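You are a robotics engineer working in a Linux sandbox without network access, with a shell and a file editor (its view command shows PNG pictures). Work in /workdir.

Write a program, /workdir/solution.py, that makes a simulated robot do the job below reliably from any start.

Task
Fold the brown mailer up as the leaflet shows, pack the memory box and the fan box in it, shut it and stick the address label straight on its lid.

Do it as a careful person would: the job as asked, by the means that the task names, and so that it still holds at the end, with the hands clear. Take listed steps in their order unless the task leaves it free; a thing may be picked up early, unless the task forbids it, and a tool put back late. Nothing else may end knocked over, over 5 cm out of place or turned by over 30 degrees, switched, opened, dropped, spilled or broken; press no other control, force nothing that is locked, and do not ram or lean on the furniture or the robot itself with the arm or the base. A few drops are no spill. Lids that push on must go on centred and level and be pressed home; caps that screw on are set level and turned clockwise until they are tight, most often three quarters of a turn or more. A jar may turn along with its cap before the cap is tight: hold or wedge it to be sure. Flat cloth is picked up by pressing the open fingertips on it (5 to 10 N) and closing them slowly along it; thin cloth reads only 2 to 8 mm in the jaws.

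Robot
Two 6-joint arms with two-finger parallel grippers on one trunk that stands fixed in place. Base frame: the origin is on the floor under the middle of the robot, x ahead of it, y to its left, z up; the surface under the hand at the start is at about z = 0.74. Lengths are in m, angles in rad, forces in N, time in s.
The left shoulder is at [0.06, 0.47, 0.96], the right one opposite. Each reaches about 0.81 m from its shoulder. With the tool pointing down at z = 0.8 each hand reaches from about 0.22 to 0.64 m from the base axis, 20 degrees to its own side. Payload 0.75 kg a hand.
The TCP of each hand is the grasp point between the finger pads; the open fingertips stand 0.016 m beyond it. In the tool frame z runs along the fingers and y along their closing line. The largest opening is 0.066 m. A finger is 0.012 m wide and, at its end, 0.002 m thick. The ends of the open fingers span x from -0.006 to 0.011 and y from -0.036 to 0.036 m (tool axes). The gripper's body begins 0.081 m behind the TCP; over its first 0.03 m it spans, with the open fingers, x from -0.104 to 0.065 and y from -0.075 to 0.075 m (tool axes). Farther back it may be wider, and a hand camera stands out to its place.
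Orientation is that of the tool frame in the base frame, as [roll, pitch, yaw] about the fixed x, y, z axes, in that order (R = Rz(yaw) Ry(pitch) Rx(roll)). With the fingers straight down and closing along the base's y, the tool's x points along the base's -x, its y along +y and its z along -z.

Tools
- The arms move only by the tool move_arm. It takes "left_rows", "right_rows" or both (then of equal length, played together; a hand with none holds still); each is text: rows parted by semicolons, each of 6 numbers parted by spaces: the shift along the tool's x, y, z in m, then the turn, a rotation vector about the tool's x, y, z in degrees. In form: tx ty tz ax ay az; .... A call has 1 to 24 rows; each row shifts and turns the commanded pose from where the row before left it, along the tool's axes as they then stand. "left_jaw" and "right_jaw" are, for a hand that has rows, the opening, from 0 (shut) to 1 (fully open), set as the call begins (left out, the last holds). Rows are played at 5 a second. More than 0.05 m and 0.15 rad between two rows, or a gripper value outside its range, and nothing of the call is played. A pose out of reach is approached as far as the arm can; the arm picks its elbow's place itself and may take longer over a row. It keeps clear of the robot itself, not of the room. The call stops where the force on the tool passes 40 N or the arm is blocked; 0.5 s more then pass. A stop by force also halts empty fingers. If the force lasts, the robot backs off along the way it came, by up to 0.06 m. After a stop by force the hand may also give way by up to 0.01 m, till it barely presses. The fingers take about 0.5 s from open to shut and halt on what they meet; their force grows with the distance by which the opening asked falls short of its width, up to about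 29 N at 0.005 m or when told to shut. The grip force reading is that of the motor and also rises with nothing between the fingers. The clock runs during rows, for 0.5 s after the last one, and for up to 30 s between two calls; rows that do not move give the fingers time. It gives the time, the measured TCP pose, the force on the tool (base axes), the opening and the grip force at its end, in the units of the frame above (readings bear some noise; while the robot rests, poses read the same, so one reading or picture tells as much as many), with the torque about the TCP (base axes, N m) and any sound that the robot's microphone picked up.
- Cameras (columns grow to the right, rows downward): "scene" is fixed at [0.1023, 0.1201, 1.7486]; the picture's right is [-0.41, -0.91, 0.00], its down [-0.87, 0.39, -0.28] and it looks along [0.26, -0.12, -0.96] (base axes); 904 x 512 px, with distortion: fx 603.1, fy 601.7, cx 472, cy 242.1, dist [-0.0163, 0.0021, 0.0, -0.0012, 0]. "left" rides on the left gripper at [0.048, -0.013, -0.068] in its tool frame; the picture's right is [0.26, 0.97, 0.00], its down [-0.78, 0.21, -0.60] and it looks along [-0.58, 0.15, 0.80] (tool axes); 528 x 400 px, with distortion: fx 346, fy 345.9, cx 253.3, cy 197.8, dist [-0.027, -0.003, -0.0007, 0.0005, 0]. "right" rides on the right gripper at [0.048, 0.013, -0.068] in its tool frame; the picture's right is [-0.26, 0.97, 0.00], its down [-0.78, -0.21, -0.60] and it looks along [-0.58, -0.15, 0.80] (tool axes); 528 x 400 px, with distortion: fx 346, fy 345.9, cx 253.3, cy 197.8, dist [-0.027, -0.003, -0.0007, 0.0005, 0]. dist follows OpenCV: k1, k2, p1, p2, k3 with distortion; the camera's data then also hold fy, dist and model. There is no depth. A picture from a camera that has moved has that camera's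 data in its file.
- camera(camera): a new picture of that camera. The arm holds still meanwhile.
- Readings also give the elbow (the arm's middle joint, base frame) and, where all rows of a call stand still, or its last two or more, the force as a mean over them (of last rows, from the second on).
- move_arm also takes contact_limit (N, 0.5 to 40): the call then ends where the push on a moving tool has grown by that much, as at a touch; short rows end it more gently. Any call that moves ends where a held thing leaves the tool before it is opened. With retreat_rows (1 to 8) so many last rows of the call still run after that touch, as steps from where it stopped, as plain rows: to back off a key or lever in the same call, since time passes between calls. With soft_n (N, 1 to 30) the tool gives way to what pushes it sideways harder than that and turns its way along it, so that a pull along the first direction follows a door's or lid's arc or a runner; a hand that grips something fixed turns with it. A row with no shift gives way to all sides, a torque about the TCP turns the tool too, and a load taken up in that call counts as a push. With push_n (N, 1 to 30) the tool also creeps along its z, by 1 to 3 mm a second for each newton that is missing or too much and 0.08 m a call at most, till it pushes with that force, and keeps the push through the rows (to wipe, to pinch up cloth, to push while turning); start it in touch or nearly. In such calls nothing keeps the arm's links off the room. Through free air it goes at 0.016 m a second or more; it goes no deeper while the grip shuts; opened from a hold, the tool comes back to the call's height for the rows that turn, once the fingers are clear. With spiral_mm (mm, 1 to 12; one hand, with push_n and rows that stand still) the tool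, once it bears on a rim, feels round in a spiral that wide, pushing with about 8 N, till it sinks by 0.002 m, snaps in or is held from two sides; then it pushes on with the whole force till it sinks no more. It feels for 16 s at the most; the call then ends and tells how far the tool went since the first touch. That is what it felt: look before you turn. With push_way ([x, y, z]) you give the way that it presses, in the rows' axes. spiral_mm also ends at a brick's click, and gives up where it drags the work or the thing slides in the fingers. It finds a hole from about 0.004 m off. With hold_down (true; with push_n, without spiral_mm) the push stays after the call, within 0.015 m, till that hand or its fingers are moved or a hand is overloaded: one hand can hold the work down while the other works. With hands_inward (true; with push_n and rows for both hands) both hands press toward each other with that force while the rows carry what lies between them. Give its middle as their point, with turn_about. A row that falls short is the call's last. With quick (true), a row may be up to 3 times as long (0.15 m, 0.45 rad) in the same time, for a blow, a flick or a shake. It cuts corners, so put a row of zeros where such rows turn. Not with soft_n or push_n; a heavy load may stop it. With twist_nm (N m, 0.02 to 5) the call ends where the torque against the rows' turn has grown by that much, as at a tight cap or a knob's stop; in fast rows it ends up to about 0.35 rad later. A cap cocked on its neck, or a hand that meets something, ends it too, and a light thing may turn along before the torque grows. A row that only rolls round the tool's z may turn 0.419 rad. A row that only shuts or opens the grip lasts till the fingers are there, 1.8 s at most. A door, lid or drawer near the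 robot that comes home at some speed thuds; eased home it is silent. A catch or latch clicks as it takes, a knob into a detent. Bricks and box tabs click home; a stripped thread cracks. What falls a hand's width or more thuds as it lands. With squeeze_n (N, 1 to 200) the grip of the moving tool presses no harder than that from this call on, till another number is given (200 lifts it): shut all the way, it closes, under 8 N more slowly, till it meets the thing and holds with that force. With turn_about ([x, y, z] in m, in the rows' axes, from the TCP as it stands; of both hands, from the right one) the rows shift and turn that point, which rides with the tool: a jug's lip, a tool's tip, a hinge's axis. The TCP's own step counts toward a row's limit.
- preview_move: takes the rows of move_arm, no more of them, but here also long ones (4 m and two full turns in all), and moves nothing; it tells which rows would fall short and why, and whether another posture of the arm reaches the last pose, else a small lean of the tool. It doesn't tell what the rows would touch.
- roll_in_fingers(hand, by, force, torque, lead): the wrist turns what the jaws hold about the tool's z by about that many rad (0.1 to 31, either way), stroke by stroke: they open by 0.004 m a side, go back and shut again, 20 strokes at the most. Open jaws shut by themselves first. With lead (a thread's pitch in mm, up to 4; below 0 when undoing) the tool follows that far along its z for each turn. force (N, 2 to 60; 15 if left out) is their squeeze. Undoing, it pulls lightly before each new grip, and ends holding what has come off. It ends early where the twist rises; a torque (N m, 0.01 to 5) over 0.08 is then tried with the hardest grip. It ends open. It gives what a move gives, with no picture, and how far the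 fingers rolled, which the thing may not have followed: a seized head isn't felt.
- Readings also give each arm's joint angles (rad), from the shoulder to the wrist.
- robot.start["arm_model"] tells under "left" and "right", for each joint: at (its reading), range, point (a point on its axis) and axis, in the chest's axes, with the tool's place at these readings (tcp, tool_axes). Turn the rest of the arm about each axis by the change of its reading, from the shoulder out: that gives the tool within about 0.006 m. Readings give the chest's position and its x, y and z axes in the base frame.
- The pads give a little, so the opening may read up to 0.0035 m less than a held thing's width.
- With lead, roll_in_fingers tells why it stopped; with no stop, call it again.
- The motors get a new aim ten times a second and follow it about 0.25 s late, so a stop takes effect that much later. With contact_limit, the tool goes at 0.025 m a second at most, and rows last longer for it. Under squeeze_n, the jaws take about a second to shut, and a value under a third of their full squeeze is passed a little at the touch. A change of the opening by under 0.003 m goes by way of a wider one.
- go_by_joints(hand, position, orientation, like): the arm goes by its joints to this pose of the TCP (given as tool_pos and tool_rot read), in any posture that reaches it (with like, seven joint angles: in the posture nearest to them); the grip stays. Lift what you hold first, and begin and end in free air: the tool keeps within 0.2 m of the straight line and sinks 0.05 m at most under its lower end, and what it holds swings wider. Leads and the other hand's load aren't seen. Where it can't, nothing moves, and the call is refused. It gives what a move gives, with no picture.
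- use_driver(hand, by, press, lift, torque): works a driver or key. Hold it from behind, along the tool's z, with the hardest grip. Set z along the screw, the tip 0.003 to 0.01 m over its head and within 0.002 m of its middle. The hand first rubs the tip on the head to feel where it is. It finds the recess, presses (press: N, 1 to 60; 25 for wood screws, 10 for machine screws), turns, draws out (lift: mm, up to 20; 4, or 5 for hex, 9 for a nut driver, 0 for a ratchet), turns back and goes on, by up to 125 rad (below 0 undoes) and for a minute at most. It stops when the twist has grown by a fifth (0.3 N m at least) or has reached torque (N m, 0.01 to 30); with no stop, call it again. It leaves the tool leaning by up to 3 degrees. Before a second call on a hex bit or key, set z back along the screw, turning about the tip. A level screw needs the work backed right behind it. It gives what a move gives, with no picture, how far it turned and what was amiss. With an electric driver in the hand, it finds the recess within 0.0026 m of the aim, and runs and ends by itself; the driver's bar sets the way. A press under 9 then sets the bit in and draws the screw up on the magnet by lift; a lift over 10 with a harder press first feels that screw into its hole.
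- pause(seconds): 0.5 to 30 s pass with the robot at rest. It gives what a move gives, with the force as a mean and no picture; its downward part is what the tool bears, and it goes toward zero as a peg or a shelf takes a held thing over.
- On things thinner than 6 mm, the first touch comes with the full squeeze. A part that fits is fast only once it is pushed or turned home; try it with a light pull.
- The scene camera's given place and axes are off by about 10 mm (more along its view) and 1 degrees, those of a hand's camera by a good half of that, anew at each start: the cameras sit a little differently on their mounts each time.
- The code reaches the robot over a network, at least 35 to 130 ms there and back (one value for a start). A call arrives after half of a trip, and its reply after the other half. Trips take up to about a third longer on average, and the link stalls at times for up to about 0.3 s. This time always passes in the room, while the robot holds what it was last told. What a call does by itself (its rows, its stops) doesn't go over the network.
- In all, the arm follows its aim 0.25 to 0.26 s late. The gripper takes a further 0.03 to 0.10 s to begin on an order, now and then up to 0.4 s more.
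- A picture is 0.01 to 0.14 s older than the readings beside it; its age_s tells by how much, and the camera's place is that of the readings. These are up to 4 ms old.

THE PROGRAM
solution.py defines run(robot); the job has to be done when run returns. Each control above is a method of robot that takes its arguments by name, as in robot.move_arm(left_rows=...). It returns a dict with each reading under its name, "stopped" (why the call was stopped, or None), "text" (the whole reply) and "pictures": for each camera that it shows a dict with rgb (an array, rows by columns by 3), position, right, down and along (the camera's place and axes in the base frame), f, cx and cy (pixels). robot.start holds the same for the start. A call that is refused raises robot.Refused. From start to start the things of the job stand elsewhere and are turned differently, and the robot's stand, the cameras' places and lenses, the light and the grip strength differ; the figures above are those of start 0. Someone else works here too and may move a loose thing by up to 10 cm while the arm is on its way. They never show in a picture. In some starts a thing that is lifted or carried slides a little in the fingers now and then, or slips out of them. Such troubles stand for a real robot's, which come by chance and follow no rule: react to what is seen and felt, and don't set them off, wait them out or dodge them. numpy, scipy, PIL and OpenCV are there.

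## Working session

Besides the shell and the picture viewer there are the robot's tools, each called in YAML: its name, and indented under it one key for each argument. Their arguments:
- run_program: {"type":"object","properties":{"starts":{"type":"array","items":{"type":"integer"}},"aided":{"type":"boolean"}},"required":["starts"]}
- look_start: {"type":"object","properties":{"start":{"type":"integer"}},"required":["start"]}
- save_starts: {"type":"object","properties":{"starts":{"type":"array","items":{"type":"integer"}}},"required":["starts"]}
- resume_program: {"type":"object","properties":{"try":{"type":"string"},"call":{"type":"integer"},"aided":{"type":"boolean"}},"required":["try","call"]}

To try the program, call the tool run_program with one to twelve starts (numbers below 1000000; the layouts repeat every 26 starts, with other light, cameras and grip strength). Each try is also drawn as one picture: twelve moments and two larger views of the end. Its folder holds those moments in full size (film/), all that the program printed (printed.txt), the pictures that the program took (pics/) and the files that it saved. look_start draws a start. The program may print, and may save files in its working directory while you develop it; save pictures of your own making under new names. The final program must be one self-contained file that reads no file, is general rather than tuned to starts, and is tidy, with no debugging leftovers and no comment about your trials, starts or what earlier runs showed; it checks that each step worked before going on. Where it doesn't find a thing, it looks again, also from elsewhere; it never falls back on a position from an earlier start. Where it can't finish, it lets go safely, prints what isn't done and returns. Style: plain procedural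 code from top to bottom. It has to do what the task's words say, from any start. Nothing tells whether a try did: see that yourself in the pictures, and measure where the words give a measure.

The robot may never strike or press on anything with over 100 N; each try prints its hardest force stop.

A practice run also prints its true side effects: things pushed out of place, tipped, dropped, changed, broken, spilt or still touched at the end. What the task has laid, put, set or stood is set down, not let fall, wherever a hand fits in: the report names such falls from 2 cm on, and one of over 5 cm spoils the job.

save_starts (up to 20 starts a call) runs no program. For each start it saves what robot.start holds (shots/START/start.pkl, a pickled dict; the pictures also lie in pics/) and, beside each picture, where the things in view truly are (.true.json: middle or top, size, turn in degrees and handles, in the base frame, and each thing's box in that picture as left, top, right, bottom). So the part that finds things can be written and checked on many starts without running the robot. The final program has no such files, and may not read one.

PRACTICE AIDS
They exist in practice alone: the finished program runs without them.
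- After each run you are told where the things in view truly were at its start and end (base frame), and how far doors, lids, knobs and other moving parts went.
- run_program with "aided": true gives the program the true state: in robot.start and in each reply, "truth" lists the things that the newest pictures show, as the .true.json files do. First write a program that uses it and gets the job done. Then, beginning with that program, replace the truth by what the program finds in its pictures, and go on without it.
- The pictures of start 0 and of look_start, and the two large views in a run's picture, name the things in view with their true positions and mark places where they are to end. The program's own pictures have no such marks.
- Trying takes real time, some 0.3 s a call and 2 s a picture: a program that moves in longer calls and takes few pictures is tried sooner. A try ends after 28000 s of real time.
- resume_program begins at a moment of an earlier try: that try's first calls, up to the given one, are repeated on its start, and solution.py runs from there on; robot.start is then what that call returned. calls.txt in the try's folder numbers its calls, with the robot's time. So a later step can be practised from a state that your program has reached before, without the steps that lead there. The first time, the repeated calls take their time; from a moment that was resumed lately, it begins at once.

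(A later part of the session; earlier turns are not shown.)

```bash
cd /workdir; cat dev/dbg.py; cat dev/ed.py dev/tt.py dev/data.py
```

```text
import pickle, copy, base64, zlib, time, traceback
np.set_printoptions(precision=1, suppress=True, linewidth=250)
MOCK = False; DATA = []; OVERRIDE = False
def log(*a, **k):
    with open('log.txt', 'a') as f: print(*a, file=f, **k)
_print = print
def print(*a, **k): return _print(*a, **k) if k or a[0] == 'FAILED' else log('>>', *a)
def force(hand): return np.array(now['reply'][hand + '_ft_force'])
def fmt(v): return '(' + ','.join('%.0f' % a for a in v) + ')'
def xyw(T): return '(%.1f,%.1f,%.1f)' % (*T[:2, 3], heading(T[:, 0]))
def short(n): return ''.join(w[0] for w in n.split())
def tell(tag='', hands=(L,)):
    M = inv(mailer['pose'])
    log(f"  #{now.get('calls',0)} {tag}", *[f"{h[0]}{fmt((M @ where(h))[:3,3])}e{fmt(M[:3,:3] @ (where(h) - aim(h))[:3,3])}F{fmt(M[:3,:3] @ force(h))}w{width(h):.1f}" for h in hands], *news())
def news():
    out = []; told = now.setdefault('told', {})
    if 'T' not in now: return out
    D = inv(mailer['pose']) @ true_thing('brown mailer'); t = now['T']['brown mailer']
    if np.hypot(*D[:2, 3]) > 2.5 or abs(heading(D[:, 0])) > 1.5 or t['tilt'] > 1: out.append('M' + fmt((*D[:2, 3], heading(D[:, 0]))) + 't%d' % t['tilt'])
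    for n in PANELS:
        t = now['T'].get('brown mailer ' + TRUE.get(n, n))
        if t and abs(t['now'] - told.get(n, 0)) > 3: told[n] = t['now']; out.append('%s=%.0f' % (short(n), t['now']))
    t = now['T'].get('address label')
    if t and t['centre'][1] > 0: D = inv(true_thing('brown mailer')) @ true_thing('address label'); out.append('label' + xyw(D) + 'z%.0f t%.0f' % (t['centre'][2] * 1000 - 740, t['tilt']))
    return out
def tips(h):
    T = inv(mailer['pose']) @ where(h); return ' tips z %.1f %.1f' % tuple(apply(T, [(0, -width(h) / 2, 0), (0, width(h) / 2, 0)])[:, 2])
def snap(c): return now['robot'].camera(camera=c)
class Counted:
    def __init__(self, robot): self.robot = robot; self.start = robot.start; self.Refused = robot.Refused
    def __getattr__(self, name):
        def call(**k):
            r = getattr(self.robot, name)(**k); now['calls'] = now.get('calls', 0) + 1; now['clock'] = r.get('clock', now.get('clock'))
            for t in r.get('truth') or []: now.setdefault('T', {})[t['name']] = dict(t, at=now['calls'])
            odd = {a: str(v)[:110] for a, v in r.items() if not a.startswith(('left_', 'right_', 'chest', 'stops so', 'stopped in')) and 'allow a turn' not in a and a not in ('text', 'clock', 'pictures', 'truth') and v}
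            if odd and name != 'camera': log('  !!', now['calls'], odd)
            return r
        return call
_develop = develop
def develop(hand, picture):
    v = _develop(hand, picture); v['call'] = now.get('calls'); v['pic'] = {k: x for k, x in picture.items() if k != 'rgb'}
    v['reply'] = {k: x for k, x in now['reply'].items() if k.startswith(('left_', 'right_'))}; now['shots'] = now.get('shots', 0) + 1
    if not MOCK: v['png'] = cv2.imencode('.png', picture['rgb'])[1]
    return v
def keep(kind, views, **k):
    if MOCK: return
    with open('data.pkl', 'ab') as f:
        pickle.dump(dict(k, kind=kind, views=[{a: v[a] for a in ('hand', 'call', 'pic', 'reply', 'png')} if not v.get('kept') else {'call': v['call']} for v in views], arm=arm, T=now.get('T'), G=now.get('G'), calls=now['calls'],
                         mailer={a: b for a, b in mailer.items() if a != 'frame'}, creases=creases, things=things), f)
    for v in views: v['kept'] = True
def true_thing(n):
    t = now['T'][n]; return now.get('G', np.eye(4)) @ spot(t['centre'][0] * 1000, t['centre'][1] * 1000, t['yaw'])
def gauge():
    if 'T' not in now: return
    A, B = [], []
    for n, (_, p, out, o) in PANELS.items():
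        t = now['T'].get('brown mailer ' + TRUE.get(n, n))
        if t and 'ear' not in n and 'wing' not in n: A.append((*p, 0)); B.append(np.array(t['pivot'][:2]) * 1000)
    M = true_thing('brown mailer'); x = least_squares(lambda x: (apply(M @ spot(*x), A)[:, :2] - B).ravel(), np.zeros(3)).x
    now['G'] = mailer['pose'] @ inv(M @ spot(*x)); log('gauge', xyw(inv(M @ spot(*x)) @ mailer['pose']), x)
TRUE = {'front': 'front wall', 'back': 'back wall', 'tuck': 'tuck flap'}
for s in SIDE: TRUE.update({s + ' outer': s + ' outer wall', s + ' inner': s + ' inner wall', s + ' top': s + ' wall top', s + ' wing': s + ' lid wing'})
TNAME = {'feeder': 'address label', 'label': 'address label', 'leaflet': 'mailer leaflet'}
def seen_thing(name, score, pose, views, near=None):
    n = TNAME.get(name, name); keep('thing', views, name=name, score=score, pose=pose, near=near); t = now.get('T', {}).get(n)
    log(f"  #{now['calls']} seen", name, '%.2f' % score, xyw(pose) if near is None else 'off' + xyw(inv(near) @ pose), *(['err', xyw(inv(true_thing(n) @ shift(0, -96 * (name == 'leaflet'), 0)) @ pose), 'z%.0f t%.0f' % (t['centre'][2] * 1000 - 740, t.get('tilt', 0))] if t else []))
_track = track
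def track(views, loose, far=False):
    t0 = time.process_time(); a, P, A = _track(views, loose, far); t0 = time.process_time() - t0; TA = {}; D = None
    if 'T' in now:
        TA = {n: t['now'] for n in PANELS for t in [now['T'].get('brown mailer ' + TRUE.get(n, n))] if t and t['at'] >= views[0]['call']}; M = true_thing('brown mailer'); D = inv(M) @ P
    dull = [s + p for s in SIDE for p in (' top', ' inner') if creases[s + ' top'] > 75]
    keep('track', views, loose=loose, TA=TA, found=(a, P, A))
    bad = D is not None and (np.hypot(*D[:2, 3]) > 5 or abs(heading(D[:, 0])) > 3 or any(abs(TA[n] - A[n]) > 12 for n in TA if n not in dull) or a < .6)
    log(f"#{now['calls']} look %.2f %.1fs" % (a, t0), 'moved', xyw(inv(mailer['pose']) @ P), *(['err', xyw(D) + 't%d' % now['T']['brown mailer']['tilt']] if D is not None else []),
        *['%s=%.0f' % (short(n), A[n]) + ('/%.0f' % TA[n] if n in TA else '') for n in PANELS if n in loose or n not in dull and (abs(TA.get(n, A[n]) - A[n]) > 4 + 7 * ('ear' in n) or abs(A[n] - creases[n]) > 4)], 'BAD' * bool(bad))
    return (1, M, {**creases, **{n: A[n] for n in loose}, **TA}) if bad and OVERRIDE else (a, P, A)
_play = play
def play(joints, *a, **k):
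    for h, Q in joints.items():
        for q in Q:
            if not allowed(q): log('NOT ALLOWED', h, true_pose(h, q)[:3, 3], np.degrees(q)); break
    return _play(joints, *a, **k)
_travel = travel
def travel(hand, T, *a, **k):
    try: return _travel(hand, T, *a, **k)
    except Failed as e:
        q0, q1 = arm[hand]['q'], posture(hand, T); log('NOWAY', e, np.degrees(q0).round(), np.degrees(q1).round(), [{n: round(float(v)) for n, v in clearances(hand, [q]).items() if v < 25} for q in (q0, q1)]); raise
def mark(name):
    now.setdefault('marks', []).append(name); wait(0.5)
    pickle.dump((arm, {k: v for k, v in now.items() if k not in ('robot',)}, mailer, creases, things, obstacles), open(f'state_{name}.pkl', 'wb')); log('MARK', name, now['calls'], 'clock %.0f cpu %.0f pics' % (now['clock'], time.process_time()), now.get('shots'))
def run(robot):
    if robot.start['clock'] < 5: begin(Counted(robot))
    else:
        now.update(robot=Counted(robot), clicks=0)
        a, n, *rest = min((pickle.loads(zlib.decompress(base64.b64decode(s))) for s in STATE), key=lambda s: abs(s[1]['clock'] - robot.start['clock']))
        for h in arm: arm[h].update(a[h])
        now.update(n)
        for d, e in zip((mailer, creases, things, obstacles), rest): d.update(e)
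        if 'warmth' in mailer: mailer['brown'] = np.float32(mailer['warmth'] + .15 * (4.3 if mailer.pop('warmth') > .5 else 4.7)); creases.update({k: 0. for k in creases if abs(creases[k]) < 6})
    for step, _ in STEPS:
        if step.__name__ in now.get('marks', []): continue
        now['tries'] = {'fold_left_side': 6, 'fold_right_side': 6, 'fold_front': 7, 'fold_right_wing': 4}.get(step.__name__, 10)
        try: step()
        except Exception:
            log(''.join(traceback.format_exc().splitlines(True)[3:])[-1500:])
            if MOCK: raise
            print('FAILED', step.__name__)
            snap('scene'); return
        if step.__name__ == 'find_mailer': gauge(); log(*[arm[h]['errors'] / SPREAD for h in arm], mailer['brown'])
        mark(step.__name__)
        if step.__name__ == LAST: break
def sub(f,a,b,n=1):
    f='/workdir/dev/'+f; s=open(f).read(); assert a in s,(f,a[:70]); open(f,'w').write(s.replace(a,b,n))
def cut(f,a,b,new):
    f='/workdir/dev/'+f; s=open(f).read(); i=s.index(a); j=s.index(b,i+1) if b else len(s); open(f,'w').write(s[:i]+new+s[j:])
# tt.py rundirs... [A] : replays the tracker on saved looks
import sys,glob,os; sys.path.insert(0,'/workdir/dev')
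os.environ['OMP_NUM_THREADS']=os.environ['OPENBLAS_NUM_THREADS']='1'
from data import *
from multiprocessing import Pool
cv2.setNumThreads(1)
ALL='A' in sys.argv
def one(d):
    out=[]
    for r in records(d,'track'):
        if not r['T'] or r['T']['brown mailer']['tilt']>4 or len(r['views'])>2 and 'FAR' not in sys.argv: continue
        views=load(r); M=true_thing(r,'brown mailer')
        exec(open('/tmp/fix.py').read())
        TA={k:v for k,v in r['TA'].items() if not ('top' in k or 'inner' in k) or not stands(k.split()[0])}
        a,P,A=track(views,r['loose'],len(views)>2); D=inv(M)@P
        b=np.hypot(*D[:2,3])>3 or abs(heading(D[:,0]))>2 or any(abs(TA[k]-A[k])>12 for k in TA if k in r['loose']) or a<.72
        out.append(((*D[:2,3],heading(D[:,0]),a),b,' '.join([d[-11:],str(r['calls']),'%.2f'%a,xyw(D),*['%s=%.0f>%.0f/%.0f'%(short(k),creases[k],A[k],TA.get(k,np.nan)) for k in PANELS if k in r['loose'] or abs(TA.get(k,A[k])-A[k])>5]])))
    return out
res=sum(Pool(2).map(one,sorted(sum([glob.glob('/workdir/runs/'+a) for a in sys.argv[1:]],[])),1),[])
for e,b,t in res:
    if b or ALL: print(t)
E=np.array([e for e,*_ in res]); np.set_printoptions(precision=2)
print(len(res),'looks',sum(b for _,b,_ in res),'bad; mean abs',np.minimum(np.abs(E),8).mean(0))
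exec(open('/workdir/dev/geo.py').read())
import pickle,sys,time
np.set_printoptions(precision=1)
def log(*a,**k): pass
def keep(*a,**k): pass
def xyw(T): return '(%.1f,%.1f,%.1f)' % (*T[:2, 3], heading(T[:, 0]))
def short(n): return ''.join(w[0] for w in n.split())
def records(d,kind=None):
    V={}; f=open(d+'/data.pkl','rb')
    while True:
        try: r=pickle.load(f)
        except EOFError: return
        r['views']=[V.setdefault(v['call'],v) for v in r['views']]
        if kind in (None,r['kind']): yield r
def load(r):
    for h in arm: arm[h].update(r['arm'][h])
    mailer.update(r['mailer']); creases.update(r['creases']); things.update(r['things']); out=[]
    for v in r['views']:
        now['reply']=v['reply']; rgb=cv2.imdecode(v['png'],1); out.append(dict(develop(v['hand'],dict(v['pic'],rgb=rgb)),rgb=rgb,call=v['call']))
    return out
def true_thing(r,n):
    t=r['T'][n]; return r['G']@spot(t['centre'][0]*1000,t['centre'][1]*1000,t['yaw'])
def sheet(tiles,cols,out='/tmp/a.png'):
    tiles=tiles+[0*tiles[0]]*(-len(tiles)%cols); cv2.imwrite(out,np.vstack([np.hstack(tiles[i:i+cols]) for i in range(0,len(tiles),cols)])[...,::-1])
```

```bash
cd /workdir; cat dev/part_6erect.py
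```

```text
# ---------------------------------------------------------------- holding and moving the mailer

ON_FLAP, ON_LEFT_WALL, ON_RIGHT_WALL, BY_RIGHT_WALL = (203, -5, 6), (-80, -5, 74), (81, -8, 74), (89, -10, 75)
TIPPING, PACKING = spot(400, 280, 105), spot(446, 400, -71)
SHUTTING, LABELLING = (375, 235, -97), (388, 168, -68)


def off_edge(x, y, yaw, room=62):
    """A place for the mailer, moved as far from the table's front edge as it needs to be."""
    return spot(max(x, things['table'][0, 3] - TABLE_HALF[0] + room), y, yaw)


def flat_place(x):
    """A place for the flat blank that is clear of the wall and leaves the left hand room at the table's end."""
    return spot(*np.minimum(things['table'][:2, 3] + (-44, 218), (x, 355)), -90)


def left_out():
    y = min(things['table'][1, 3] + 186, 290)
    return off_edge(412, y, heading((412, y, 0) - SHOULDER[L]) - 90, 88)


def right_out():
    return off_edge(385, 270 if things['table'][0, 3] > 470 else min(things['table'][1, 3] + 172, 270), 68)


def lies_at(place):
    return apart(mailer['pose'], place) < 18 and askew(mailer['pose'], place) < 8


def slope(name):
    return np.degrees(np.arccos(np.clip(panel(creases, name)[2, 2], -1, 1)))


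def let_up():
    if now.pop('holding', False):
        move(R, above(aim(R), 11), step=4, press=0 * UP)
        move(R, above(behind(aim(R), 30), 5))


def stand_back():
    let_up()
    park(R)


def hold_down(point):
    """The right hand presses on the flat flap or lays its fingers across a finished wall."""
    p = apply(mailer['pose'], point)
    way = heading(p - SHOULDER[R] if point == ON_FLAP else -point[0] * mailer['pose'][:, 0])
    T = max((tool(p, way + 180, tilt, way) for tilt in ((45, 35, 25) if point == ON_FLAP else (69,))),
            key=lambda T: min(slack(posture(R, T)[None]), 10))
    if now.get('holding') != point or apart(where(R), T) > (20 if point == ON_FLAP else 7):
        let_up()
        if clearances(R, [posture(R, T)])['other arm'] < 20 and width(L) > 10:
            park(L)
        travel(R, above(behind(T, 30), 14), {ON_FLAP: 66, ON_LEFT_WALL: 50}.get(point, 60))
        now['holding'] = point
        settle(R, above(T, 9), 2)
        move(R, above(aim(R), -9), step=5)
    if not arm[R]['press'].any():
        bear(R, 22 if point == ON_FLAP else 18)
        tell('held', [R])


def carry(*places):
    hold = inv(mailer['pose']) @ aim(L)
    try:
        move(L, *[T @ hold for T in through([mailer['pose'], *places], 12, 4)])
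    finally:
        mailer['pose'] = level(aim(L) @ inv(hold))


def drag(place):
    T, way = mailer['pose'] @ tool((0, 40, 3), -90), (place - mailer['pose'])[:3, 3]
    travel(L, above(T, 20), 66)
    move(L, T, step=6)
    bear(L, 14)
    move(L, T, press=7 * unit(way) - 14 * UP)
    move(L, make(way) @ T, step=8)
    bear(L, 0)
    move(L, above(aim(L), 40))
    mailer['pose'] = place


def carry_by_front(hand_up, *places):
    stand_back()
    hold = mailer['pose'] @ crease('front', 86) @ bite(-35, -95, 90, hand_up)
    travel(L, behind(hold, 55), 56)
    move(L, hold, step=15)
    grip(L, 0)
    carry(*places)
    grip(L, 20)
    move(L, behind(aim(L), 60))


def left_wall_hold(height):
    return mailer['pose'] @ tool((-90, -8, height), 90, 10, 90)


def take_left_wall(height=45):
    stand_back()
    travel(L, behind(left_wall_hold(height), 45), 30)
    move(L, left_wall_hold(height), step=12)
    if grip(L, 0) < 4:
        raise Failed('the side wall is not in the hand')


def leave_left_wall():
    grip(L, 26)
    move(L, behind(aim(L), 50))


def turn_right_side_out():
    """Half a turn takes all the range that the wrist has, so it must start from the right place."""
    while not lies_at(right_out()):
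        with attempt('floor'):
            yaw = heading(mailer['pose'][:, 0]) % 360
            if yaw > 200 and not 0 < posture(L, left_wall_hold(45))[5] < HIGH[5] - 0.03:
                carry_by_front(1, left_out() @ turn(UP, -4))
            else:
                take_left_wall()
                places = [mailer['pose'], *[spot(440, 350, via) for via in (210, 150) if via < yaw], right_out()]
                carry(*[above(T, 4) for T in places], right_out())
                leave_left_wall()


def bring_tray(place):
    while not lies_at(place):
        with attempt('floor'):
            yaw = heading(mailer['pose'][:, 0]) % 360
            if yaw < 215 or creases['left wing'] > 20:
                carry_by_front(-1, *[spot(390, 340, via) for via in (110, 215) if via > yaw], place)
            else:
                take_left_wall(52)
                carry(place)
                leave_left_wall()


# ---------------------------------------------------------------- the front and back walls

# For the flaps that are raised from flat: a point of the free edge, its distance from the crease, the hand's roll.
FLAPS = {'front': ((-35, -124.5, 0), 68, 180), 'left inner': ((-234, 0, 0), 67, -90)}


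def pinch(name, gap, tilt, angle=0):
    edge, length, roll = FLAPS[name]
    out = np.array([cos(PANELS[name][2]), sin(PANELS[name][2]), 0])
    return (make(gap * out) @ turn(np.cross(out, UP), angle, edge - length * out + 1.5 * UP)
            @ turn(np.cross(out, UP), tilt, edge) @ tool(edge - 33 * out, roll))


def tip_heights():
    return apply(where(L), [(0, -33, 0), (0, 33, 0)])[:, 2]


def slide_to_edge(name, inward):
    """Feels for the table beside a flap, then nudges its edge with the lower fingertip. Gives the blank's pose as felt."""
    beside, against = (mailer['pose'] @ pinch(name, gap, -6) for gap in (6, -1))
    travel(L, above(beside, 30), 66)
    settle(L, above(beside, 6), 1.5)
    move(L, above(aim(L), -8.5), step=2)
    tell('ground' + tips(L), [L])
    ground = tip_heights().min()
    for height in (1, 0.2, -0.6):
        home_in(L, above(beside, ground + height), 0.6, UP)
        move(L, against @ inv(beside) @ aim(L), step=4)
        tell('slid' + tips(L), [L])
        if tip_heights().min() < ground + 2:
            home_in(L, above(against, ground + 0.9), 0.6, UP)
            tell('lifted' + tips(L), [L])
            for _ in range(4):
                move(L, make(2 * inward) @ aim(L))
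                beyond = (where(L) - against)[:3, 3] @ inward
                if beyond > 0:
                    break
            return make(max(beyond, 0) * inward + (ground + 0.2) * UP) @ mailer['pose']
        move(L, beside @ inv(against) @ aim(L), step=4)
    raise Failed('the finger passes over the edge')


def start_flap(name):
    """Raises a flat flap: one finger bears on it by the crease while the other, off the table, clamps its free edge."""
    inward = -mailer['pose'][:3, :3] @ (cos(PANELS[name][2]), sin(PANELS[name][2]), 0)
    M, tilt = slide_to_edge(name, inward), -2.2
    tell('there' + tips(L), [L])
    move(L, M @ pinch(name, -2, tilt), angle=2, press=2 * inward - 3 * UP)
    move(L, aim(L), aim(L), press=5 * inward - 22 * UP)
    tell('pressed' + tips(L), [L])
    while np.ptp(tip_heights()) > 2.6 and tilt < 0:
        tilt += 0.6
        move(L, M @ pinch(name, -2, tilt))
    grip(L, 50, squeeze_n=9)
    tell('pinched %.1f' % tilt + tips(L), [L])
    move(L, *[M @ pinch(name, -2, tilt, a) for a in np.linspace(3, 55, 10)], press=-10 * UP)
    tell('raised', [L])
    wait(3)
    move(L, aim(L), aim(L), jaw=66, squeeze_n=200, press=0 * UP)
    move(L, behind(aim(L), 35))
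    creases[name] = 24


def catching(name, first, tilt, twist):
    """The poses and gaps with which closing jaws draw a half-raised flap up into line with the hand."""
    _, _, roll = FLAPS[name]
    edge, length = ((-35, -124.5, 0), 68) if name == 'front' else ((-234, -15, 0), 69)
    way = PANELS[name][2]
    out, depth, poses, gaps = np.array([cos(way), sin(way), 0]), 19 / cos(tilt), [], []
    for angle in np.linspace(first, 90 - tilt, 8):
        lip = apply(turn(np.cross(out, UP), angle, edge - length * out + 1.5 * UP), edge)
        gaps.append((depth * cos(tilt + angle) + 3) / sin(tilt + angle))
        poses.append(tool(lip, roll, tilt, way + 180) @ shift(0, sin(way - roll) * gaps[-1] / 2, depth)
                     @ turn((0, 1, 0), twist))
    return poses, gaps


def catch(name, tilt, twist, ahead):
    poses, gaps = catching(name, max(slope(name), 20), tilt, twist)
    poses = [mailer['pose'] @ T for T in poses]
    travel(L, above(behind(poses[0], 35), 10), gaps[0] + 18, ahead)
    move(L, behind(poses[0], 30), poses[0], step=10)
    move(L, *poses, jaw=0)
    tell('caught', [L])


LEFT_GRASP = (35, -28)
LEFT_HOLD = catching('left inner', 20, *LEFT_GRASP)[0][-1]


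def front_course(place, tilt, twist):
    """The poses of the hand that catches the front wall at a place, sets it upright and carries the blank by it."""
    first, *_, caught = catching('front', 20, tilt, twist)[0]
    upright = crease('front', tilt) @ caught
    stops = [place @ T for T in (above(behind(first, 35), 10), first, caught, upright)]
    return stops[:1] + through([*stops, flat_place(410) @ upright], 60, 7) + [flat_place(410) @ crease('front', 58) @ upright]


def front_grasp(place):
    """The margin with which the front wall can be caught, a tilt that clears the platform and a twist that spares the wrist."""
    def margin(poses):
        bent = np.degrees(np.abs(follow(L, poses, posture(L, *poses))[:, 4]).min())
        return min(ease(L, poses, 45, [*PANELS, *BOXES, 'other arm']), 2 * bent - 14, 12)

    return max((margin(front_course(place, tilt, twist)) - 0.25 * abs(twist) - (25 - tilt), tilt, twist)
               for tilt in (25, 20, 15) for twist in (0, 8, -8, 15, -15))


def starting_place():
    """Where the left hand can best get at the front flap, with the least dragging."""
    def worth(place):
        poses = [place @ pinch('front', 0, 0, angle) for angle in (0, 28, 55)]
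        leaflet, wall = (outside(apply(place, BLANK), obstacles[name]).min() for name in ('leaflet', 'wall'))
        margin = min(ease(L, poses, 66, [*PANELS, *BOXES, 'other arm']), leaflet if place is M else min(leaflet - 12, 4 * wall + 8))
        return min(margin, front_grasp(place)[0] if margin > 0 else -50) - 0.04 * apart(place, M) - 2 * (place is not M)

    M = mailer['pose']
    others = [spot(*flat_place(x)[:2, 3] + (0, y), heading(M[:, 0])) for x in (390, 410, 430, 450) for y in range(-60, 61, 30)]
    return max([M, *others], key=worth)


def blank_route(first, last):
    """Straight, shifting first or turning first, whichever keeps the blank off the leaflet."""
    def room(route):
        points = np.vstack([apply(T, BLANK) for T in through([first, *route], 20, 6)])
        return round(min(outside(points, obstacles['leaflet']).min(), 25))

    return max([last], [make(last[:3, 3], first[:3, :3]), last], [make(first[:3, 3], last[:3, :3]), last], key=room)


def make_room():
    """Lays a box aside if the blank would push it; where there is no room for it, the other box goes first."""
    first = starting_place()
    legs = [([mailer['pose'], first], {}),
            ([first, *blank_route(first, flat_place(410)), flat_place(380)], {'front': 90}),
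            ([flat_place(380), left_out()], {'front': 90, 'back': 90})]
    swept = cKDTree(np.vstack([apply(T @ panel({**FLAT, **angles}, name), RIMS[name][0][::3])
                               for stops, angles in legs for T in through(stops, 15, 4) for name in PANELS]))

    def suits(name, pose, margin):
        return swept.query(apply(pose, SHAPES[name]))[0].min() > margin

    def lay_aside(name, farthest):
        return any(shift_box(hand, name, lambda place: apart(place, MIDDLE) < farthest and suits(name, place, 22))
                   for hand in ((L, R) if things[name][1, 3] > 40 else (R, L)))

    for name, other in permutations(sorted(BOXES, key=lambda name: things[name][1, 3])):
        while not suits(name, things[name], 15):
            with attempt():
                if not lay_aside(name, np.inf) and not lay_aside(other, apart(things[other], MIDDLE) - 30):
                    break
    park(R)


def crease_front():
    def swing(first, last, count):
        move(L, *[mailer['pose'] @ crease('front', angle) @ hold for angle in np.linspace(first, last, count)])

    _, tilt, twist = front_grasp(mailer['pose'])
    log('grasp', _, tilt, twist, xyw(mailer['pose']))
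    catch('front', tilt, twist, front_course(mailer['pose'], tilt, twist))
    hold = inv(mailer['pose'] @ crease('front', 90 - tilt)) @ aim(L)
    swing(95 - tilt, 90, 5)
    carry(*blank_route(mailer['pose'], flat_place(410)))
    swing(95, 151, 12)
    tell('crease', [L])
    wait(9)
    swing(143, 87, 11)
    grip(L, 20)
    move(L, behind(aim(L), 45))
    creases.update({'front': 86, 'left front ear': -7, 'right front ear': -7})


def fold_front():
    while creases['front'] < 72:
        with attempt('front'):
            if creases['front'] > 12:
                crease_front()
            elif (place := starting_place()) is mailer['pose']:
                start_flap('front')
            else:
                drag(place)


def start_back():
    """Tips the floor up by the left flap, so that the table folds the back wall."""
    stand_back()
    place = flat_place(380)
    path = [above(place @ crease('back', -angle) @ LEFT_HOLD, 3) for angle in np.linspace(0, 76, 14)]
    catch('left inner', *LEFT_GRASP, path)
    carry(place)
    move(L, *path)
    tell('pitched', [L])
    wait(6)
    move(L, *path[::-1], place @ LEFT_HOLD)
    creases.update({'back': 40, 'left inner': 30})
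    hold_down(ON_FLAP)
    grip(L, 24)
    move(L, behind(aim(L), 50))


def crease_back():
    """The shut fingers push the lid over by its wing, then bear on the back wall itself."""
    def by_wing(angle):
        steep = max(104.5, angle)
        edge = apply(panel({**creases, 'back': angle}, 'left wing'), (-116, 216.5, 0))
        return mailer['pose'] @ tool(edge + (0, 2.3 - 20 * cos(steep), -20 * sin(steep)), 0, 18, 0)

    def on(u, v, angle):
        return mailer['pose'] @ tool(apply(crease('back', angle), (u, v, 0)) + (0, 2.3, 0), 0, 18, 0)

    hold_down(ON_FLAP)
    first = make(12 * mailer['pose'][:3, 1]) @ by_wing(creases['back'])
    travel(L, above(first, 40), 0)
    move(L, first, *[by_wing(angle) for angle in np.linspace(creases['back'], 142, 20)])
    move(L, on(-70, 175, 142), on(-50, 117, 143), step=12)
    move(L, on(-50, 117, 147), step=2, press=-3 * UP)
    home_in(L, on(-50, 117, 147), 4, (1, 0, 0))
    tell('back', [L, R])
    wait(10)
    move(L, on(-50, 117, 140), step=3, press=0 * UP)
    move(L, on(-70, 175, 140), by_wing(140), step=20)
    move(L, *[by_wing(angle) for angle in np.linspace(135, 72, 10)])
    creases.update({'back': 88, 'left back ear': -14, 'right back ear': -14})
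    move(L, behind(aim(L), 50))


def fold_back():
    while creases['back'] < 72:
        with attempt('back', 'left inner'):
            if creases['back'] > 18:
                crease_back()
            elif slope('left inner') > 14:
                start_back()
            else:
                start_flap('left inner')


# ---------------------------------------------------------------- the ears and the side walls

# For each ear: the point that is pushed, and the hand's tilt, heading and roll at each of
# the SWING angles, such that only the fingertips touch the card.
SWING = (-28, 18, 62, 105, 146)
PUSHES = {
    'left front ear': ((-133, -74), (36, 39, 41, 43, 48), (72, 58, 40, 20, 0), (235, 222, 207, 192, 176)),
    'left back ear': ((-133, 74), (43, 45, 43, 42, 41), (-56, -35, -10, 8, 24), (150, 160, 172, 187, 200)),
    'right front ear': ((133, -74), (22, 36, 40, 40, 48), (125, 162, 165, 165, 178), (60, 60, 60, 60, 70)),
    'right back ear': ((133, 74), (50, 50, 50, 48, 41), (225, 210, 180, 150, 123), (160, 138, 102, 82, 80))}


def push_round(name):
    """Pushes an ear so far past square that it springs back to square."""
    def at(angle):
        tip = apply(panel({**creases, 'front': 90, 'back': 90, name: angle}, name), (*point, -4))
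        tilt, toward, roll = (np.interp(angle, SWING, values) for values in turns)
        return mailer['pose'] @ tool(tip, roll, tilt, toward)

    point, *turns = PUSHES[name]
    path = [at(angle) for angle in np.linspace(creases[name] - 14, 149, 20)]
    travel(L, behind(path[0], 60), 0, path)
    move(L, *path, step=15)
    tell(name, [L])
    wait(8)
    move(L, *[at(angle) for angle in np.linspace(149, 68, 8)])
    move(L, behind(aim(L), 70))
    creases[name] = 87


def fold_ear(name, held):
    """If the push has shifted the whole mailer, the ear is taken to be still flat."""
    before = mailer['pose']
    with attempt(name):
        hold_down(held)
        push_round(name)
    if apart(before, mailer['pose']) > 10:
        creases[name] = min(creases[name], 0)
        let_up()


def lay_out(place):
    while not lies_at(place):
        with attempt('floor'):
            carry_by_front(1, place)


def fold_left_ears():
    for name, place in (('left back ear', flat_place(380)), ('left front ear', left_out())):
        while creases[name] < 72:
            lay_out(place)
            fold_ear(name, ON_FLAP)


def nudge_walls():
    """Sets the front and back walls upright, so that their ears lie low enough for the side to roll over them."""
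    by_wing = [tool((-128, v, 138), 0, 28, 25) @ shift(0, 33, 0) for v in (108, 57)]
    for wall, gap, first, last in (('back', 66, *by_wing), ('front', 0, *[tool((-60, v, 52), 180) for v in (-98, -61)])):
        first, last = mailer['pose'] @ first, mailer['pose'] @ last
        travel(L, above(first, 42), gap)
        move(L, first, last, last, step=9)
        move(L, through([first, last], 14, 9)[1], above(first, 42))
        creases[wall] = 88


def side_angles(side, outer, top, inner):
    return {**creases, side + ' outer': outer, side + ' top': top, side + ' inner': inner}


def left_swing(hold, *stages):
    return [mailer['pose'] @ T for T in folding('left inner', hold, *[side_angles(L, *stage) for stage in stages])]


def raise_left_side():
    hold = inv(panel(side_angles(L, 0, 0, 55), 'left inner')) @ LEFT_HOLD
    path = left_swing(hold, (0, 0, 55), (45, 5, 50), (93, 5, 30))
    catch('left inner', *LEFT_GRASP, path)
    move(L, *path)
    tell('swung', [L])
    wait(7)
    move(L, *left_swing(hold, (93, 5, 30), (58, 5, 33)))
    grip(L, 24)
    move(L, behind(aim(L), 40))
    tell('left', [L])
    creases.update(side_angles(L, 50, 2, 28))


def curl_left_side():
    """The pads cover the inner wall's crease, which is broken already, so that the fresh one below it has to give."""
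    hold = bite(-161, -38, 0, -1) @ turn((0, 1, 0), -17)
    T = placed('left inner') @ hold
    travel(L, placed('left inner') @ shift(-92, 0, 0) @ hold, 36)
    move(L, T, step=15)
    move(L, mailer['pose'] @ panel(side_angles(L, 74, 2, 8), 'left inner') @ hold, step=6, jaw=0)
    grip(L, 0)
    tell('deep', [L])
    move(L, *left_swing(hold, (74, 10, 0), (71, 62, 0)))
    tell('curled', [L])
    wait(4)
    move(L, *left_swing(hold, (71, 62, 0), (53, 40, 0)))
    grip(L, 36)
    move(L, behind(aim(L), 85))
    tell('left', [L])
    creases.update(side_angles(L, 50, 30, 15))


def fork(side, u, z, outer=90, lean=0):
    """The hand astride a side wall, leaning outward with it and by so much more."""
    return (mailer['pose'] @ crease(side + ' outer', outer - 90) @ shift(SIDE[side] * u, 0, z)
            @ turn((0, SIDE[side], 0), lean) @ tool((0, 0, 0), 90, 12, 90))


def push_over(side, curl):
    """One open finger pushes the side upright, then its inner wall over and down; close to the fold unless it is fresh."""
    def against(*angles):
        steep = max(104.5, sum(angles))
        u, _, z = apply(panel(side_angles(side, *angles), side + ' inner'), (s * 234, 0, 0))
        return fork(side, s * u - depth * cos(steep) + 24.3, z - depth * sin(steep))

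    s, outer, top, inner = SIDE[side], creases[side + ' outer'] - 9, 0.56 * curl, 0.44 * curl
    depth, bent = (53, 39) if curl > 25 else (36, 17)
    travel(L, behind(against(outer, top, inner), 65), 44)
    move(L, *[against(angle, top, inner) for angle in np.linspace(outer, 90, 10)], step=12)
    move(L, against(90, 18, bent - 10), step=2, press=-2.5 * s * mailer['pose'][:3, 0])
    tell('upright', [L])
    move(L, *[against(90, angle, bent) for angle in np.linspace(20, 85, 9)], press=0 * UP)
    tell('top', [L])


def press_ridge(side):
    """The ends of both fingers press the narrow top of a side square to its outer wall."""
    T = placed(side + ' outer') @ crease(side + ' outer', -90) @ tool((SIDE[side] * 88.5, -8, 71), 90 - 90 * SIDE[side])
    travel(L, behind(T, 30), 58)
    settle(L, behind(T, 11))
    move(L, behind(aim(L), -11), step=3)
    move(L, *[aim(L)] * 3, press=22 * T[:3, 2])
    tell('ridge', [L])
    wait(5)
    move(L, behind(T, 30), step=8, press=0 * UP)


def push_upright(side):
    """For a side that has sprung open again: one finger pushes its outer wall while the other stays over the curled one."""
    outer = creases[side + ' outer']
    path = [fork(side, 72, 66, outer, 18), *[fork(side, 65, 68, angle, 18) for angle in np.linspace(outer, 90, 9)]]
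    travel(L, behind(path[0], 45), 66, path)
    move(L, *path, fork(side, 76, 64, 90, 18), step=7)
    tell('again', [L])
    grip(L, 44)


def crease_top(side):
    """The narrowed, leaning jaws form a notch that keeps the outer wall upright and bears on the inner corner of its top."""
    move(L, fork(side, 87, 62, 90, 14), fork(side, 88, 66, 90, 45), step=4, angle=4)
    grip(L, 18)
    tell('closed', [L])
    move(L, fork(side, 88, 60, 90, 45), step=2)
    bear(L, 18)
    tell('narrow', [L])
    wait(5)
    move(L, fork(side, 88, 63, 90, 45), step=1, press=0 * UP)
    grip(L, 44)


def roll_side(side):
    """Straddles the side wall's fold, creases it between the fingers, pinches the wall shut and draws the tabs down."""
    curl = creases[side + ' top'] + creases[side + ' inner']
    if curl < 80:
        push_over(side, curl)
    else:
        press_ridge(side)
        look(side + ' outer', side + ' inner')
        push_upright(side)
    if curl > 25:
        crease_top(side)
    move(L, fork(side, 82, 55), step=4)
    move(L, fork(side, 77, 48), fork(side, 77, 21), step=4, jaw=38)
    tell('forked', [L])
    now['clicks'] = 0
    creases.update(side_angles(side, 50, 55, 65))
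    move(L, fork(side, 90, 23), step=3, jaw=0)
    for u, squeeze in ((91, 15), (92, 20), (92, 27)):
        grip(L, 0, squeeze_n=200)
        tell('pinched', [L])
        grip(L, 0, squeeze_n=squeeze)
        move(L, fork(side, u, 13), step=2, press=-14 * UP)
        tell('drawn', [L])
        if now['clicks'] >= 2:
            break
        if squeeze < 27:
            move(L, aim(L), fork(side, 90, 24), step=4, jaw=15, press=0 * UP)
    move(L, aim(L), aim(L), jaw=45, squeeze_n=200, press=0 * UP)
    move(L, behind(aim(L), 85))
    if now['clicks']:
        creases.update(side_angles(side, 90, 90, 90))


def stands(side):
    """A side wall whose tabs have not caught springs open again."""
    return creases[side + ' outer'] > 80 and creases[side + ' top'] > 45


def press_home(side):
    """Bears on the side wall above its two tabs, unless both have been heard to click."""
    creases.update({**side_angles(side, 90, 93, 87), side + ' front ear': 90, side + ' back ear': 90, 'front': 86})
    if now['clicks'] < 2:
        with attempt():
            press_ridge(side)


def fold_left_side():
    while not stands(L):
        lay_out(left_out())
        with attempt('left outer', 'left inner'):
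            hold_down(ON_FLAP)
            if creases['left top'] > 20:
                roll_side(L)
            elif creases['left outer'] > 30:
                curl_left_side()
            elif slope('left inner') > 14:
                nudge_walls()
                raise_left_side()
            else:
                start_flap('left inner')
    press_home(L)


def fold_right_ears():
    for name in ('right back ear', 'right front ear'):
        while creases[name] < 72:
            turn_right_side_out()
            fold_ear(name, ON_LEFT_WALL)


def tip_over():
    """Stands the tray on its open side, so that the table folds that side's outer wall."""
    take_left_wall()
    carry(TIPPING)
    hold = inv(TIPPING) @ aim(L)
    path = [above(TIPPING @ crease('right outer', -angle) @ hold, 2 + angle / 8) for angle in np.linspace(0, 93, 17)]
    move(L, *path)
    tell('tipped', [L])
    wait(7)
    move(L, *path[::-1], TIPPING @ hold)
    carry(right_out())
    leave_left_wall()
    creases['right outer'] = 42


def fold_right_side():
    while not stands(R):
        turn_right_side_out()
        with attempt('right outer', 'right inner', 'right wing'):
            if creases['right outer'] > 26:
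                hold_down(ON_LEFT_WALL)
                roll_side(R)
            else:
                tip_over()
    press_home(R)
```

```bash
cd /workdir; cat dev/part_2travel.py dev/part_5boxes.py
```

```text
# ---------------------------------------------------------------- keeping clear

def skin(*spans):
    grid = np.stack(np.meshgrid(*[np.linspace(a, b, (b - a) // 17 + 2) for a, b in spans]), -1).reshape(-1, 3)
    return grid[np.any([np.isin(grid[:, i], span) for i, span in enumerate(spans)], axis=0)]


FINGER = np.array([(a * (5.2 + 0.34 * d), b * (2.3 + 0.26 * d), -d)
                   for d in np.linspace(0, 77, 8) for a in (-1, 0, 1) for b in (0, 1)])
HOUSING = np.vstack([skin((-18, 12), (-75, 75), (-127, -98)), skin((25, 62), (-31, 31), (-117, -83)),
                     skin((-119, -30), (-25, 25), (-157, -112)), skin((-33, 27), (-40, 40), (-240, -127))])
TUBE = solid(oblong(-22, 22, -25, 25), *range(-300, 1, 20))
PLATFORM_EDGE, PLATFORM_TOP = 175, 93


def arm_points(hand, q, gap):
    T = true_pose(hand, q)
    finger = FINGER + (0, gap / 2, 0)
    wrist = apply(T, (0, 0, -HAND - TIP[2, 3]))
    fore = about_z(SIDE[hand] * q[0]) @ about_y(q[1] + q[2])
    return np.vstack([apply(T, np.vstack([finger, finger * (1, -1, 1), HOUSING, arm[hand]['load']])), wrist + TUBE @ fore.T])


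def hull(points):
    return np.unique(ConvexHull(points).equations.round(5), axis=0)


def outside(points, planes):
    """How far points lie outside a convex body."""
    return (planes[:, :3] @ points.T + planes[:, 3:]).max(0)


BODIES = {name: hull(slab) for name, slab in SLABS.items()}

# Until they are found, the hands keep out of all the room where these can be; beyond the table's left end they stay high.
obstacles = {'leaflet': hull(np.r_[solid(oblong(460, 900, -420, 200), 0), solid(oblong(595, 900, -420, 200), 270)]),
             'wall': hull(solid(oblong(690, 1000, -900, 900), -100, 900)),
             'beyond': hull(solid(oblong(380, 900, 600, 900), 0, 120))}


def off_own_arm(hand, q, points):
    """How far a hand stays from its arm's base and upper link."""
    points = points[:-len(TUBE)] - SHOULDER[hand]
    link = (about_z(SIDE[hand] * q[0]) @ about_y(q[1]))[:, 2]
    return min(np.linalg.norm(points - np.outer(np.clip(points @ link, 0, 300), link), axis=1).min() - 60,
               np.linalg.norm(np.maximum(points, (-np.inf, -np.inf, 0)), axis=1).min() - 95)


def clearances(hand, joints, gap=66):
    """The room that is left between an arm at these joint angles and each thing around it."""
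    shapes = [arm_points(hand, q, gap) for q in joints]
    points = np.vstack(shapes)
    other = cKDTree(arm_points(OTHER[hand], arm[OTHER[hand]]['q'], 66))
    room = {'table': points[:, 2].min(),
            'platform': np.hypot(np.maximum(points[:, 0] - PLATFORM_EDGE, 0),
                                 np.maximum(points[:, 2] - PLATFORM_TOP, 0)).min() - 12,
            'own arm': min(off_own_arm(hand, q, shape) for q, shape in zip(joints, shapes)),
            'other arm': other.query(points[::3], distance_upper_bound=70)[0].min() - 35}
    points = points[points[:, 2] < max(300, room['table'] + 1)]
    for name, planes in obstacles.items():
        room[name] = outside(points, planes).min()
    for name, planes in BODIES.items():
        room[name] = outside(points, planes @ inv(placed(name))).min() + 1.5
    return room


def ease(hand, poses, gap=66, touched=()):
    """The least of all margins, in degrees or mm, with which a hand goes through these poses."""
    joints = follow(hand, poses, posture(hand, *poses))
    if slack(joints) < 0:
        return slack(joints) - 100
    rooms = clearances(hand, joints, gap)
    return min(slack(joints), 3 * rooms.pop('table') + 25, *(rooms[name] for name in rooms if name not in touched))


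def span(first, last):
    return np.abs((last - first) * [4, 4, 3, 2, 2, 1]).max()


def squared(waypoints):
    """The same way, but the wrist bends through straight while the other joints stand still."""
    way = [waypoints[0]]
    for a, b in zip(waypoints, waypoints[1:]):
        if a[4] * b[4] < 0:
            straight = a + (b - a) * a[4] / (a[4] - b[4])
            way += [straight + np.eye(6)[4] * 0.2 * np.sign(q[4]) for q in (a, b)]
        if span(a, b) > 1e-3 or len(way) == 1:
            way.append(b)
    return way


def clear_way(hand, waypoints, margin):
    waypoints = squared(waypoints)
    joints = np.vstack([np.linspace(a, b, int(span(a, b) / 0.1) + 2) for a, b in zip(waypoints, waypoints[1:])])
    return allowed(joints) and all(room >= margin[name] for part in (joints[::4], joints)
                                   for name, room in clearances(hand, part).items())


def ways_out(hand, q):
    """Chains of joint angles that lead from a pose back along the fingers, then up and toward the shoulder."""
    chains = []
    for back in (0, 70):
        P = true_pose(hand, q) @ shift(0, 0, -back)
        for height, draw in [(0, 0)] + [(h, d) for h in (70, 130, 200, 280, 340) for d in (0, 0.2, 0.4)]:
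            if draw or height == 0 or height > P[2, 3]:
                over = make(draw * (SHOULDER[hand] - P[:3, 3]) * (1, 1, 0) + max(0, height - P[2, 3]) * UP) @ P
                chain = np.clip(follow(hand, [P, over], q), LOW + 0.05, HIGH - 0.05)
                if chain[:, 2].min() > min(q[2] - 0.03, 1):
                    chains.append([q, *chain])
    return chains


def find_way(hand, start, goal, wanted=18):
    """Waypoints that keep the wanted room; where there are none, less will do, and at last the hand may brush the card."""
    margin = {name: min(wanted if name in PANELS else abs(wanted), room - 3)
              for name, room in clearances(hand, [start, goal]).items()}
    sweeping = {**margin, **{name: max(margin[name], min(wanted, 5)) for name in PANELS}}
    chains = ways_out(hand, start), ways_out(hand, goal)
    is_clear = lru_cache(maxsize=None)(lambda end, i: clear_way(hand, chains[end][i], margin))
    ways = sorted(((a + b[::-1], i, j) for i, a in enumerate(chains[0]) for j, b in enumerate(chains[1])),
                  key=lambda way: sum(map(span, way[0], way[0][1:])))
    open_ways = []
    for way, i, j in ways:
        if is_clear(0, i) and is_clear(1, j):
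            open_ways.append(way)
            if len(open_ways) < 60 or len(open_ways) % 7 == 0:
                if clear_way(hand, way[2:4], sweeping if span(*way[2:4]) > 0.8 else margin):
                    return way
    for way in open_ways[::5]:
        for lean in (-0.3, -0.7):
            high = [np.r_[q[0], lean, 1.7, q[3:]] for q in way[2:4]]
            if clear_way(hand, [way[2], *high, way[3]], sweeping):
                return way[:3] + high + way[3:]
    if wanted > (0 if min(clearances(hand, [goal]).values()) > 25 else 6):
        return find_way(hand, start, goal, wanted - 12)
    raise Failed('the %s hand finds no free way' % hand)


def travel(hand, T, jaw=None, ahead=()):
    """Brings a hand through free air to a pose, over or around what stands in the way."""
    if not arm[hand]['exact']:
        reset(hand, arm[hand]['q'])
    goal = posture(hand, T, *ahead)
    for _ in range(3):
        way = squared(find_way(hand, arm[hand]['q'], goal))
        for _, (first, *rest) in groupby(way, lambda q: q[4] > 0):
            if first is not way[0]:
                reset(hand, first)
            play({hand: np.array(rest or [first])}, None if jaw is None else {hand: jaw}, {hand: 0 * UP})
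        if span(arm[hand]['q'], goal) < 0.1:
            return
    raise Failed('the %s wrist does not turn over' % hand)


PARKED = {L: tool((320, 500, 230), 180), R: tool((310, -360, 200), 200)}


def park(hand):
    if span(arm[hand]['q'], posture(hand, PARKED[hand])) > 0.2:
        travel(hand, PARKED[hand])


def back_off(hand):
    """Lets go, and draws the fingers back as far as the arm allows."""
    arm[hand]['load'] = np.zeros((0, 3))
    for _ in range(2):
        with suppress(Failed):
            arm[hand]['q'] = np.clip(arm[hand]['q'], LOW + 0.02, HIGH - 0.02)
            move(hand, aim(hand), aim(hand), jaw=width(hand) + 18, press=0 * UP, squeeze_n=200)
            if apart(aim(hand), PARKED[hand]) > 30 and aim(hand)[2, 3] < 260:
                ways = [above(behind(aim(hand), back), up) for back, up in ((70, 10), (40, 30), (10, 50))]
                move(hand, max(ways, key=lambda T: min(ease(hand, [T], 66, PANELS), 3)), step=12)
            return


# ---------------------------------------------------------------- carrying the boxes

def easy(hand, T, name):
    return posture(hand, T)[4] > 0 and ease(hand, [behind(T, 45), T], 66, [name, 'other arm']) > 2


# Where a box is hard to get at, the jaws may stand a little turned or leaning; they bring it into line as they shut.
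SLANTS = [np.eye(4), turn(UP, 10), turn(UP, -10), *[shift(0, 0, 3) @ turn((1, 0, 0), lean, (0, 0, 10)) for lean in (7, -7)],
          turn(UP, 20), turn(UP, -20)]
HOLDS = [tool((along, 0, 6), roll, tilt) for along in (0, 18, -18) for tilt in (0, 15, -15, 32, -32, 48, -48) for roll in (0, 180)]
MIDDLE = spot(310, 30, 0)


def grasps(hand, name, pose, holds=HOLDS, slants=SLANTS):
    """The ways in which a hand can take a box across its width: the box's slant, and the hand in the box's frame."""
    return ((slant, hold) for slant in slants for hold in holds if easy(hand, pose @ slant @ hold, name))


def packing_hold(name, pose):
    """A hold that fits into the tray and keeps the left arm well off the upright lid, if there is one."""
    return next((hold for _, hold in grasps(L, name, pose, HOLDS[:6], SLANTS[:1])
                 if min(map(clearances(L, [posture(L, pose @ hold)]).get, ('lid', 'tuck'))) > 28), None)


def confirm(hand, name, pose, within):
    """Checks in the hand's own picture that a box is where it is thought to be."""
    views, turns = [picture(hand)], np.arange(-6, 7, 2)
    score, seen = match(views, name, pose, (30, 4), turns, 2)
    seen_thing(name, score, seen, views, pose)
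    return score > max(0.13, 0.7 * match(views, name, pose, 30, turns, 2)[0]) and apart(pose, seen) < within


def in_hand(hand, name):
    return abs(width(hand) - np.ptp(SHAPES[name][:, 1])) < 5


def take_box(hand, name, slant, hold):
    T = things[name] @ slant @ hold
    travel(hand, behind(T, 45), 66)
    if not confirm(hand, name, things[name], 15):
        raise Failed('the %s is not where it was' % name)
    settle(hand, behind(T, 27), 1.5)
    move(hand, behind(aim(hand), -27), step=7)
    if apply(inv(T), where(hand)[:3, 3])[2] < -7:
        raise Failed('the fingers do not get round the ' + name)
    settle(hand, T, 2)
    grip(hand, 0)
    tell('took ' + name, [hand])
    if not in_hand(hand, name):
        raise Failed('the %s is not in the hand' % name)
    move(hand, above(T, 22), step=8)
    arm[hand]['load'] = apply(inv(hold), SHAPES[name])


def set_down(hand, name, hold, place):
    arm[hand]['load'] = np.zeros((0, 3))
    note(name, above(level(place), place[2, 3]))
    settle(hand, above(place @ hold, 6))
    move(hand, above(aim(hand), -6), step=3)
    tell('set ' + name, [hand])
    grip(hand, width(hand) + 8)
    move(hand, behind(aim(hand), 45), step=12)


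def bring_box(hand, name, slant, hold, pose, exactly=False):
    """Takes a box through the air to a pose. If it does not get there it is laid back, to be taken afresh."""
    lying = things[name]
    take_box(hand, name, slant, hold)
    with suppress(Failed):
        travel(hand, pose @ hold)
        if in_hand(hand, name) and (not exactly or confirm(hand, name, where(hand) @ inv(hold), 10)):
            return
    if in_hand(hand, name):
        travel(hand, above(lying @ slant @ hold, 30))
        set_down(hand, name, hold, lying @ slant)
        note(name, lying)
    raise Failed('the %s slipped in the fingers' % name)


def free_places(name):
    """Places on the table where a box keeps off all else, beginning with those that both hands reach best."""
    taken = [planes for key, planes in obstacles.items() if key != name]
    taken += [planes @ inv(placed(key)) for key, planes in BODIES.items()]
    grid = [(x, y) for x in range(250, 580, 15) for y in range(-330, 160, 15)]
    for x, y in sorted(grid, key=lambda p: apart(shift(*p, 0), MIDDLE)):
        for yaw in (90, 60, 120, 30, 150, 0):
            points = apply(spot(x, y, yaw), SHAPES[name])
            on_table = np.all(np.abs(apply(inv(things['table']), points))[:, :2] < TABLE_HALF)
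            if on_table and all(outside(points, planes).min() > 22 for planes in taken):
                yield spot(x, y, yaw)


def shift_box(hand, name, suits):
    """Lays a box at the first free place that suits and that the hand can bring it to; tells whether there is one."""
    if any(grasps(hand, name, things[name])) and not locate(hand, name):
        return True
    ways = list(grasps(hand, name, things[name]))
    ways = [way for i, way in enumerate(ways) if not any(way[1] is hold for _, hold in ways[:i])]
    for place in filter(suits, islice(free_places(name), 600 if ways else 0)):
        for (slant, hold), end in product(ways, (place, place @ turn(UP, 180))):
            if easy(hand, end @ hold, name):
                bring_box(hand, name, slant, hold, above(end, 22))
                set_down(hand, name, hold, end)
                return True
    return False
```

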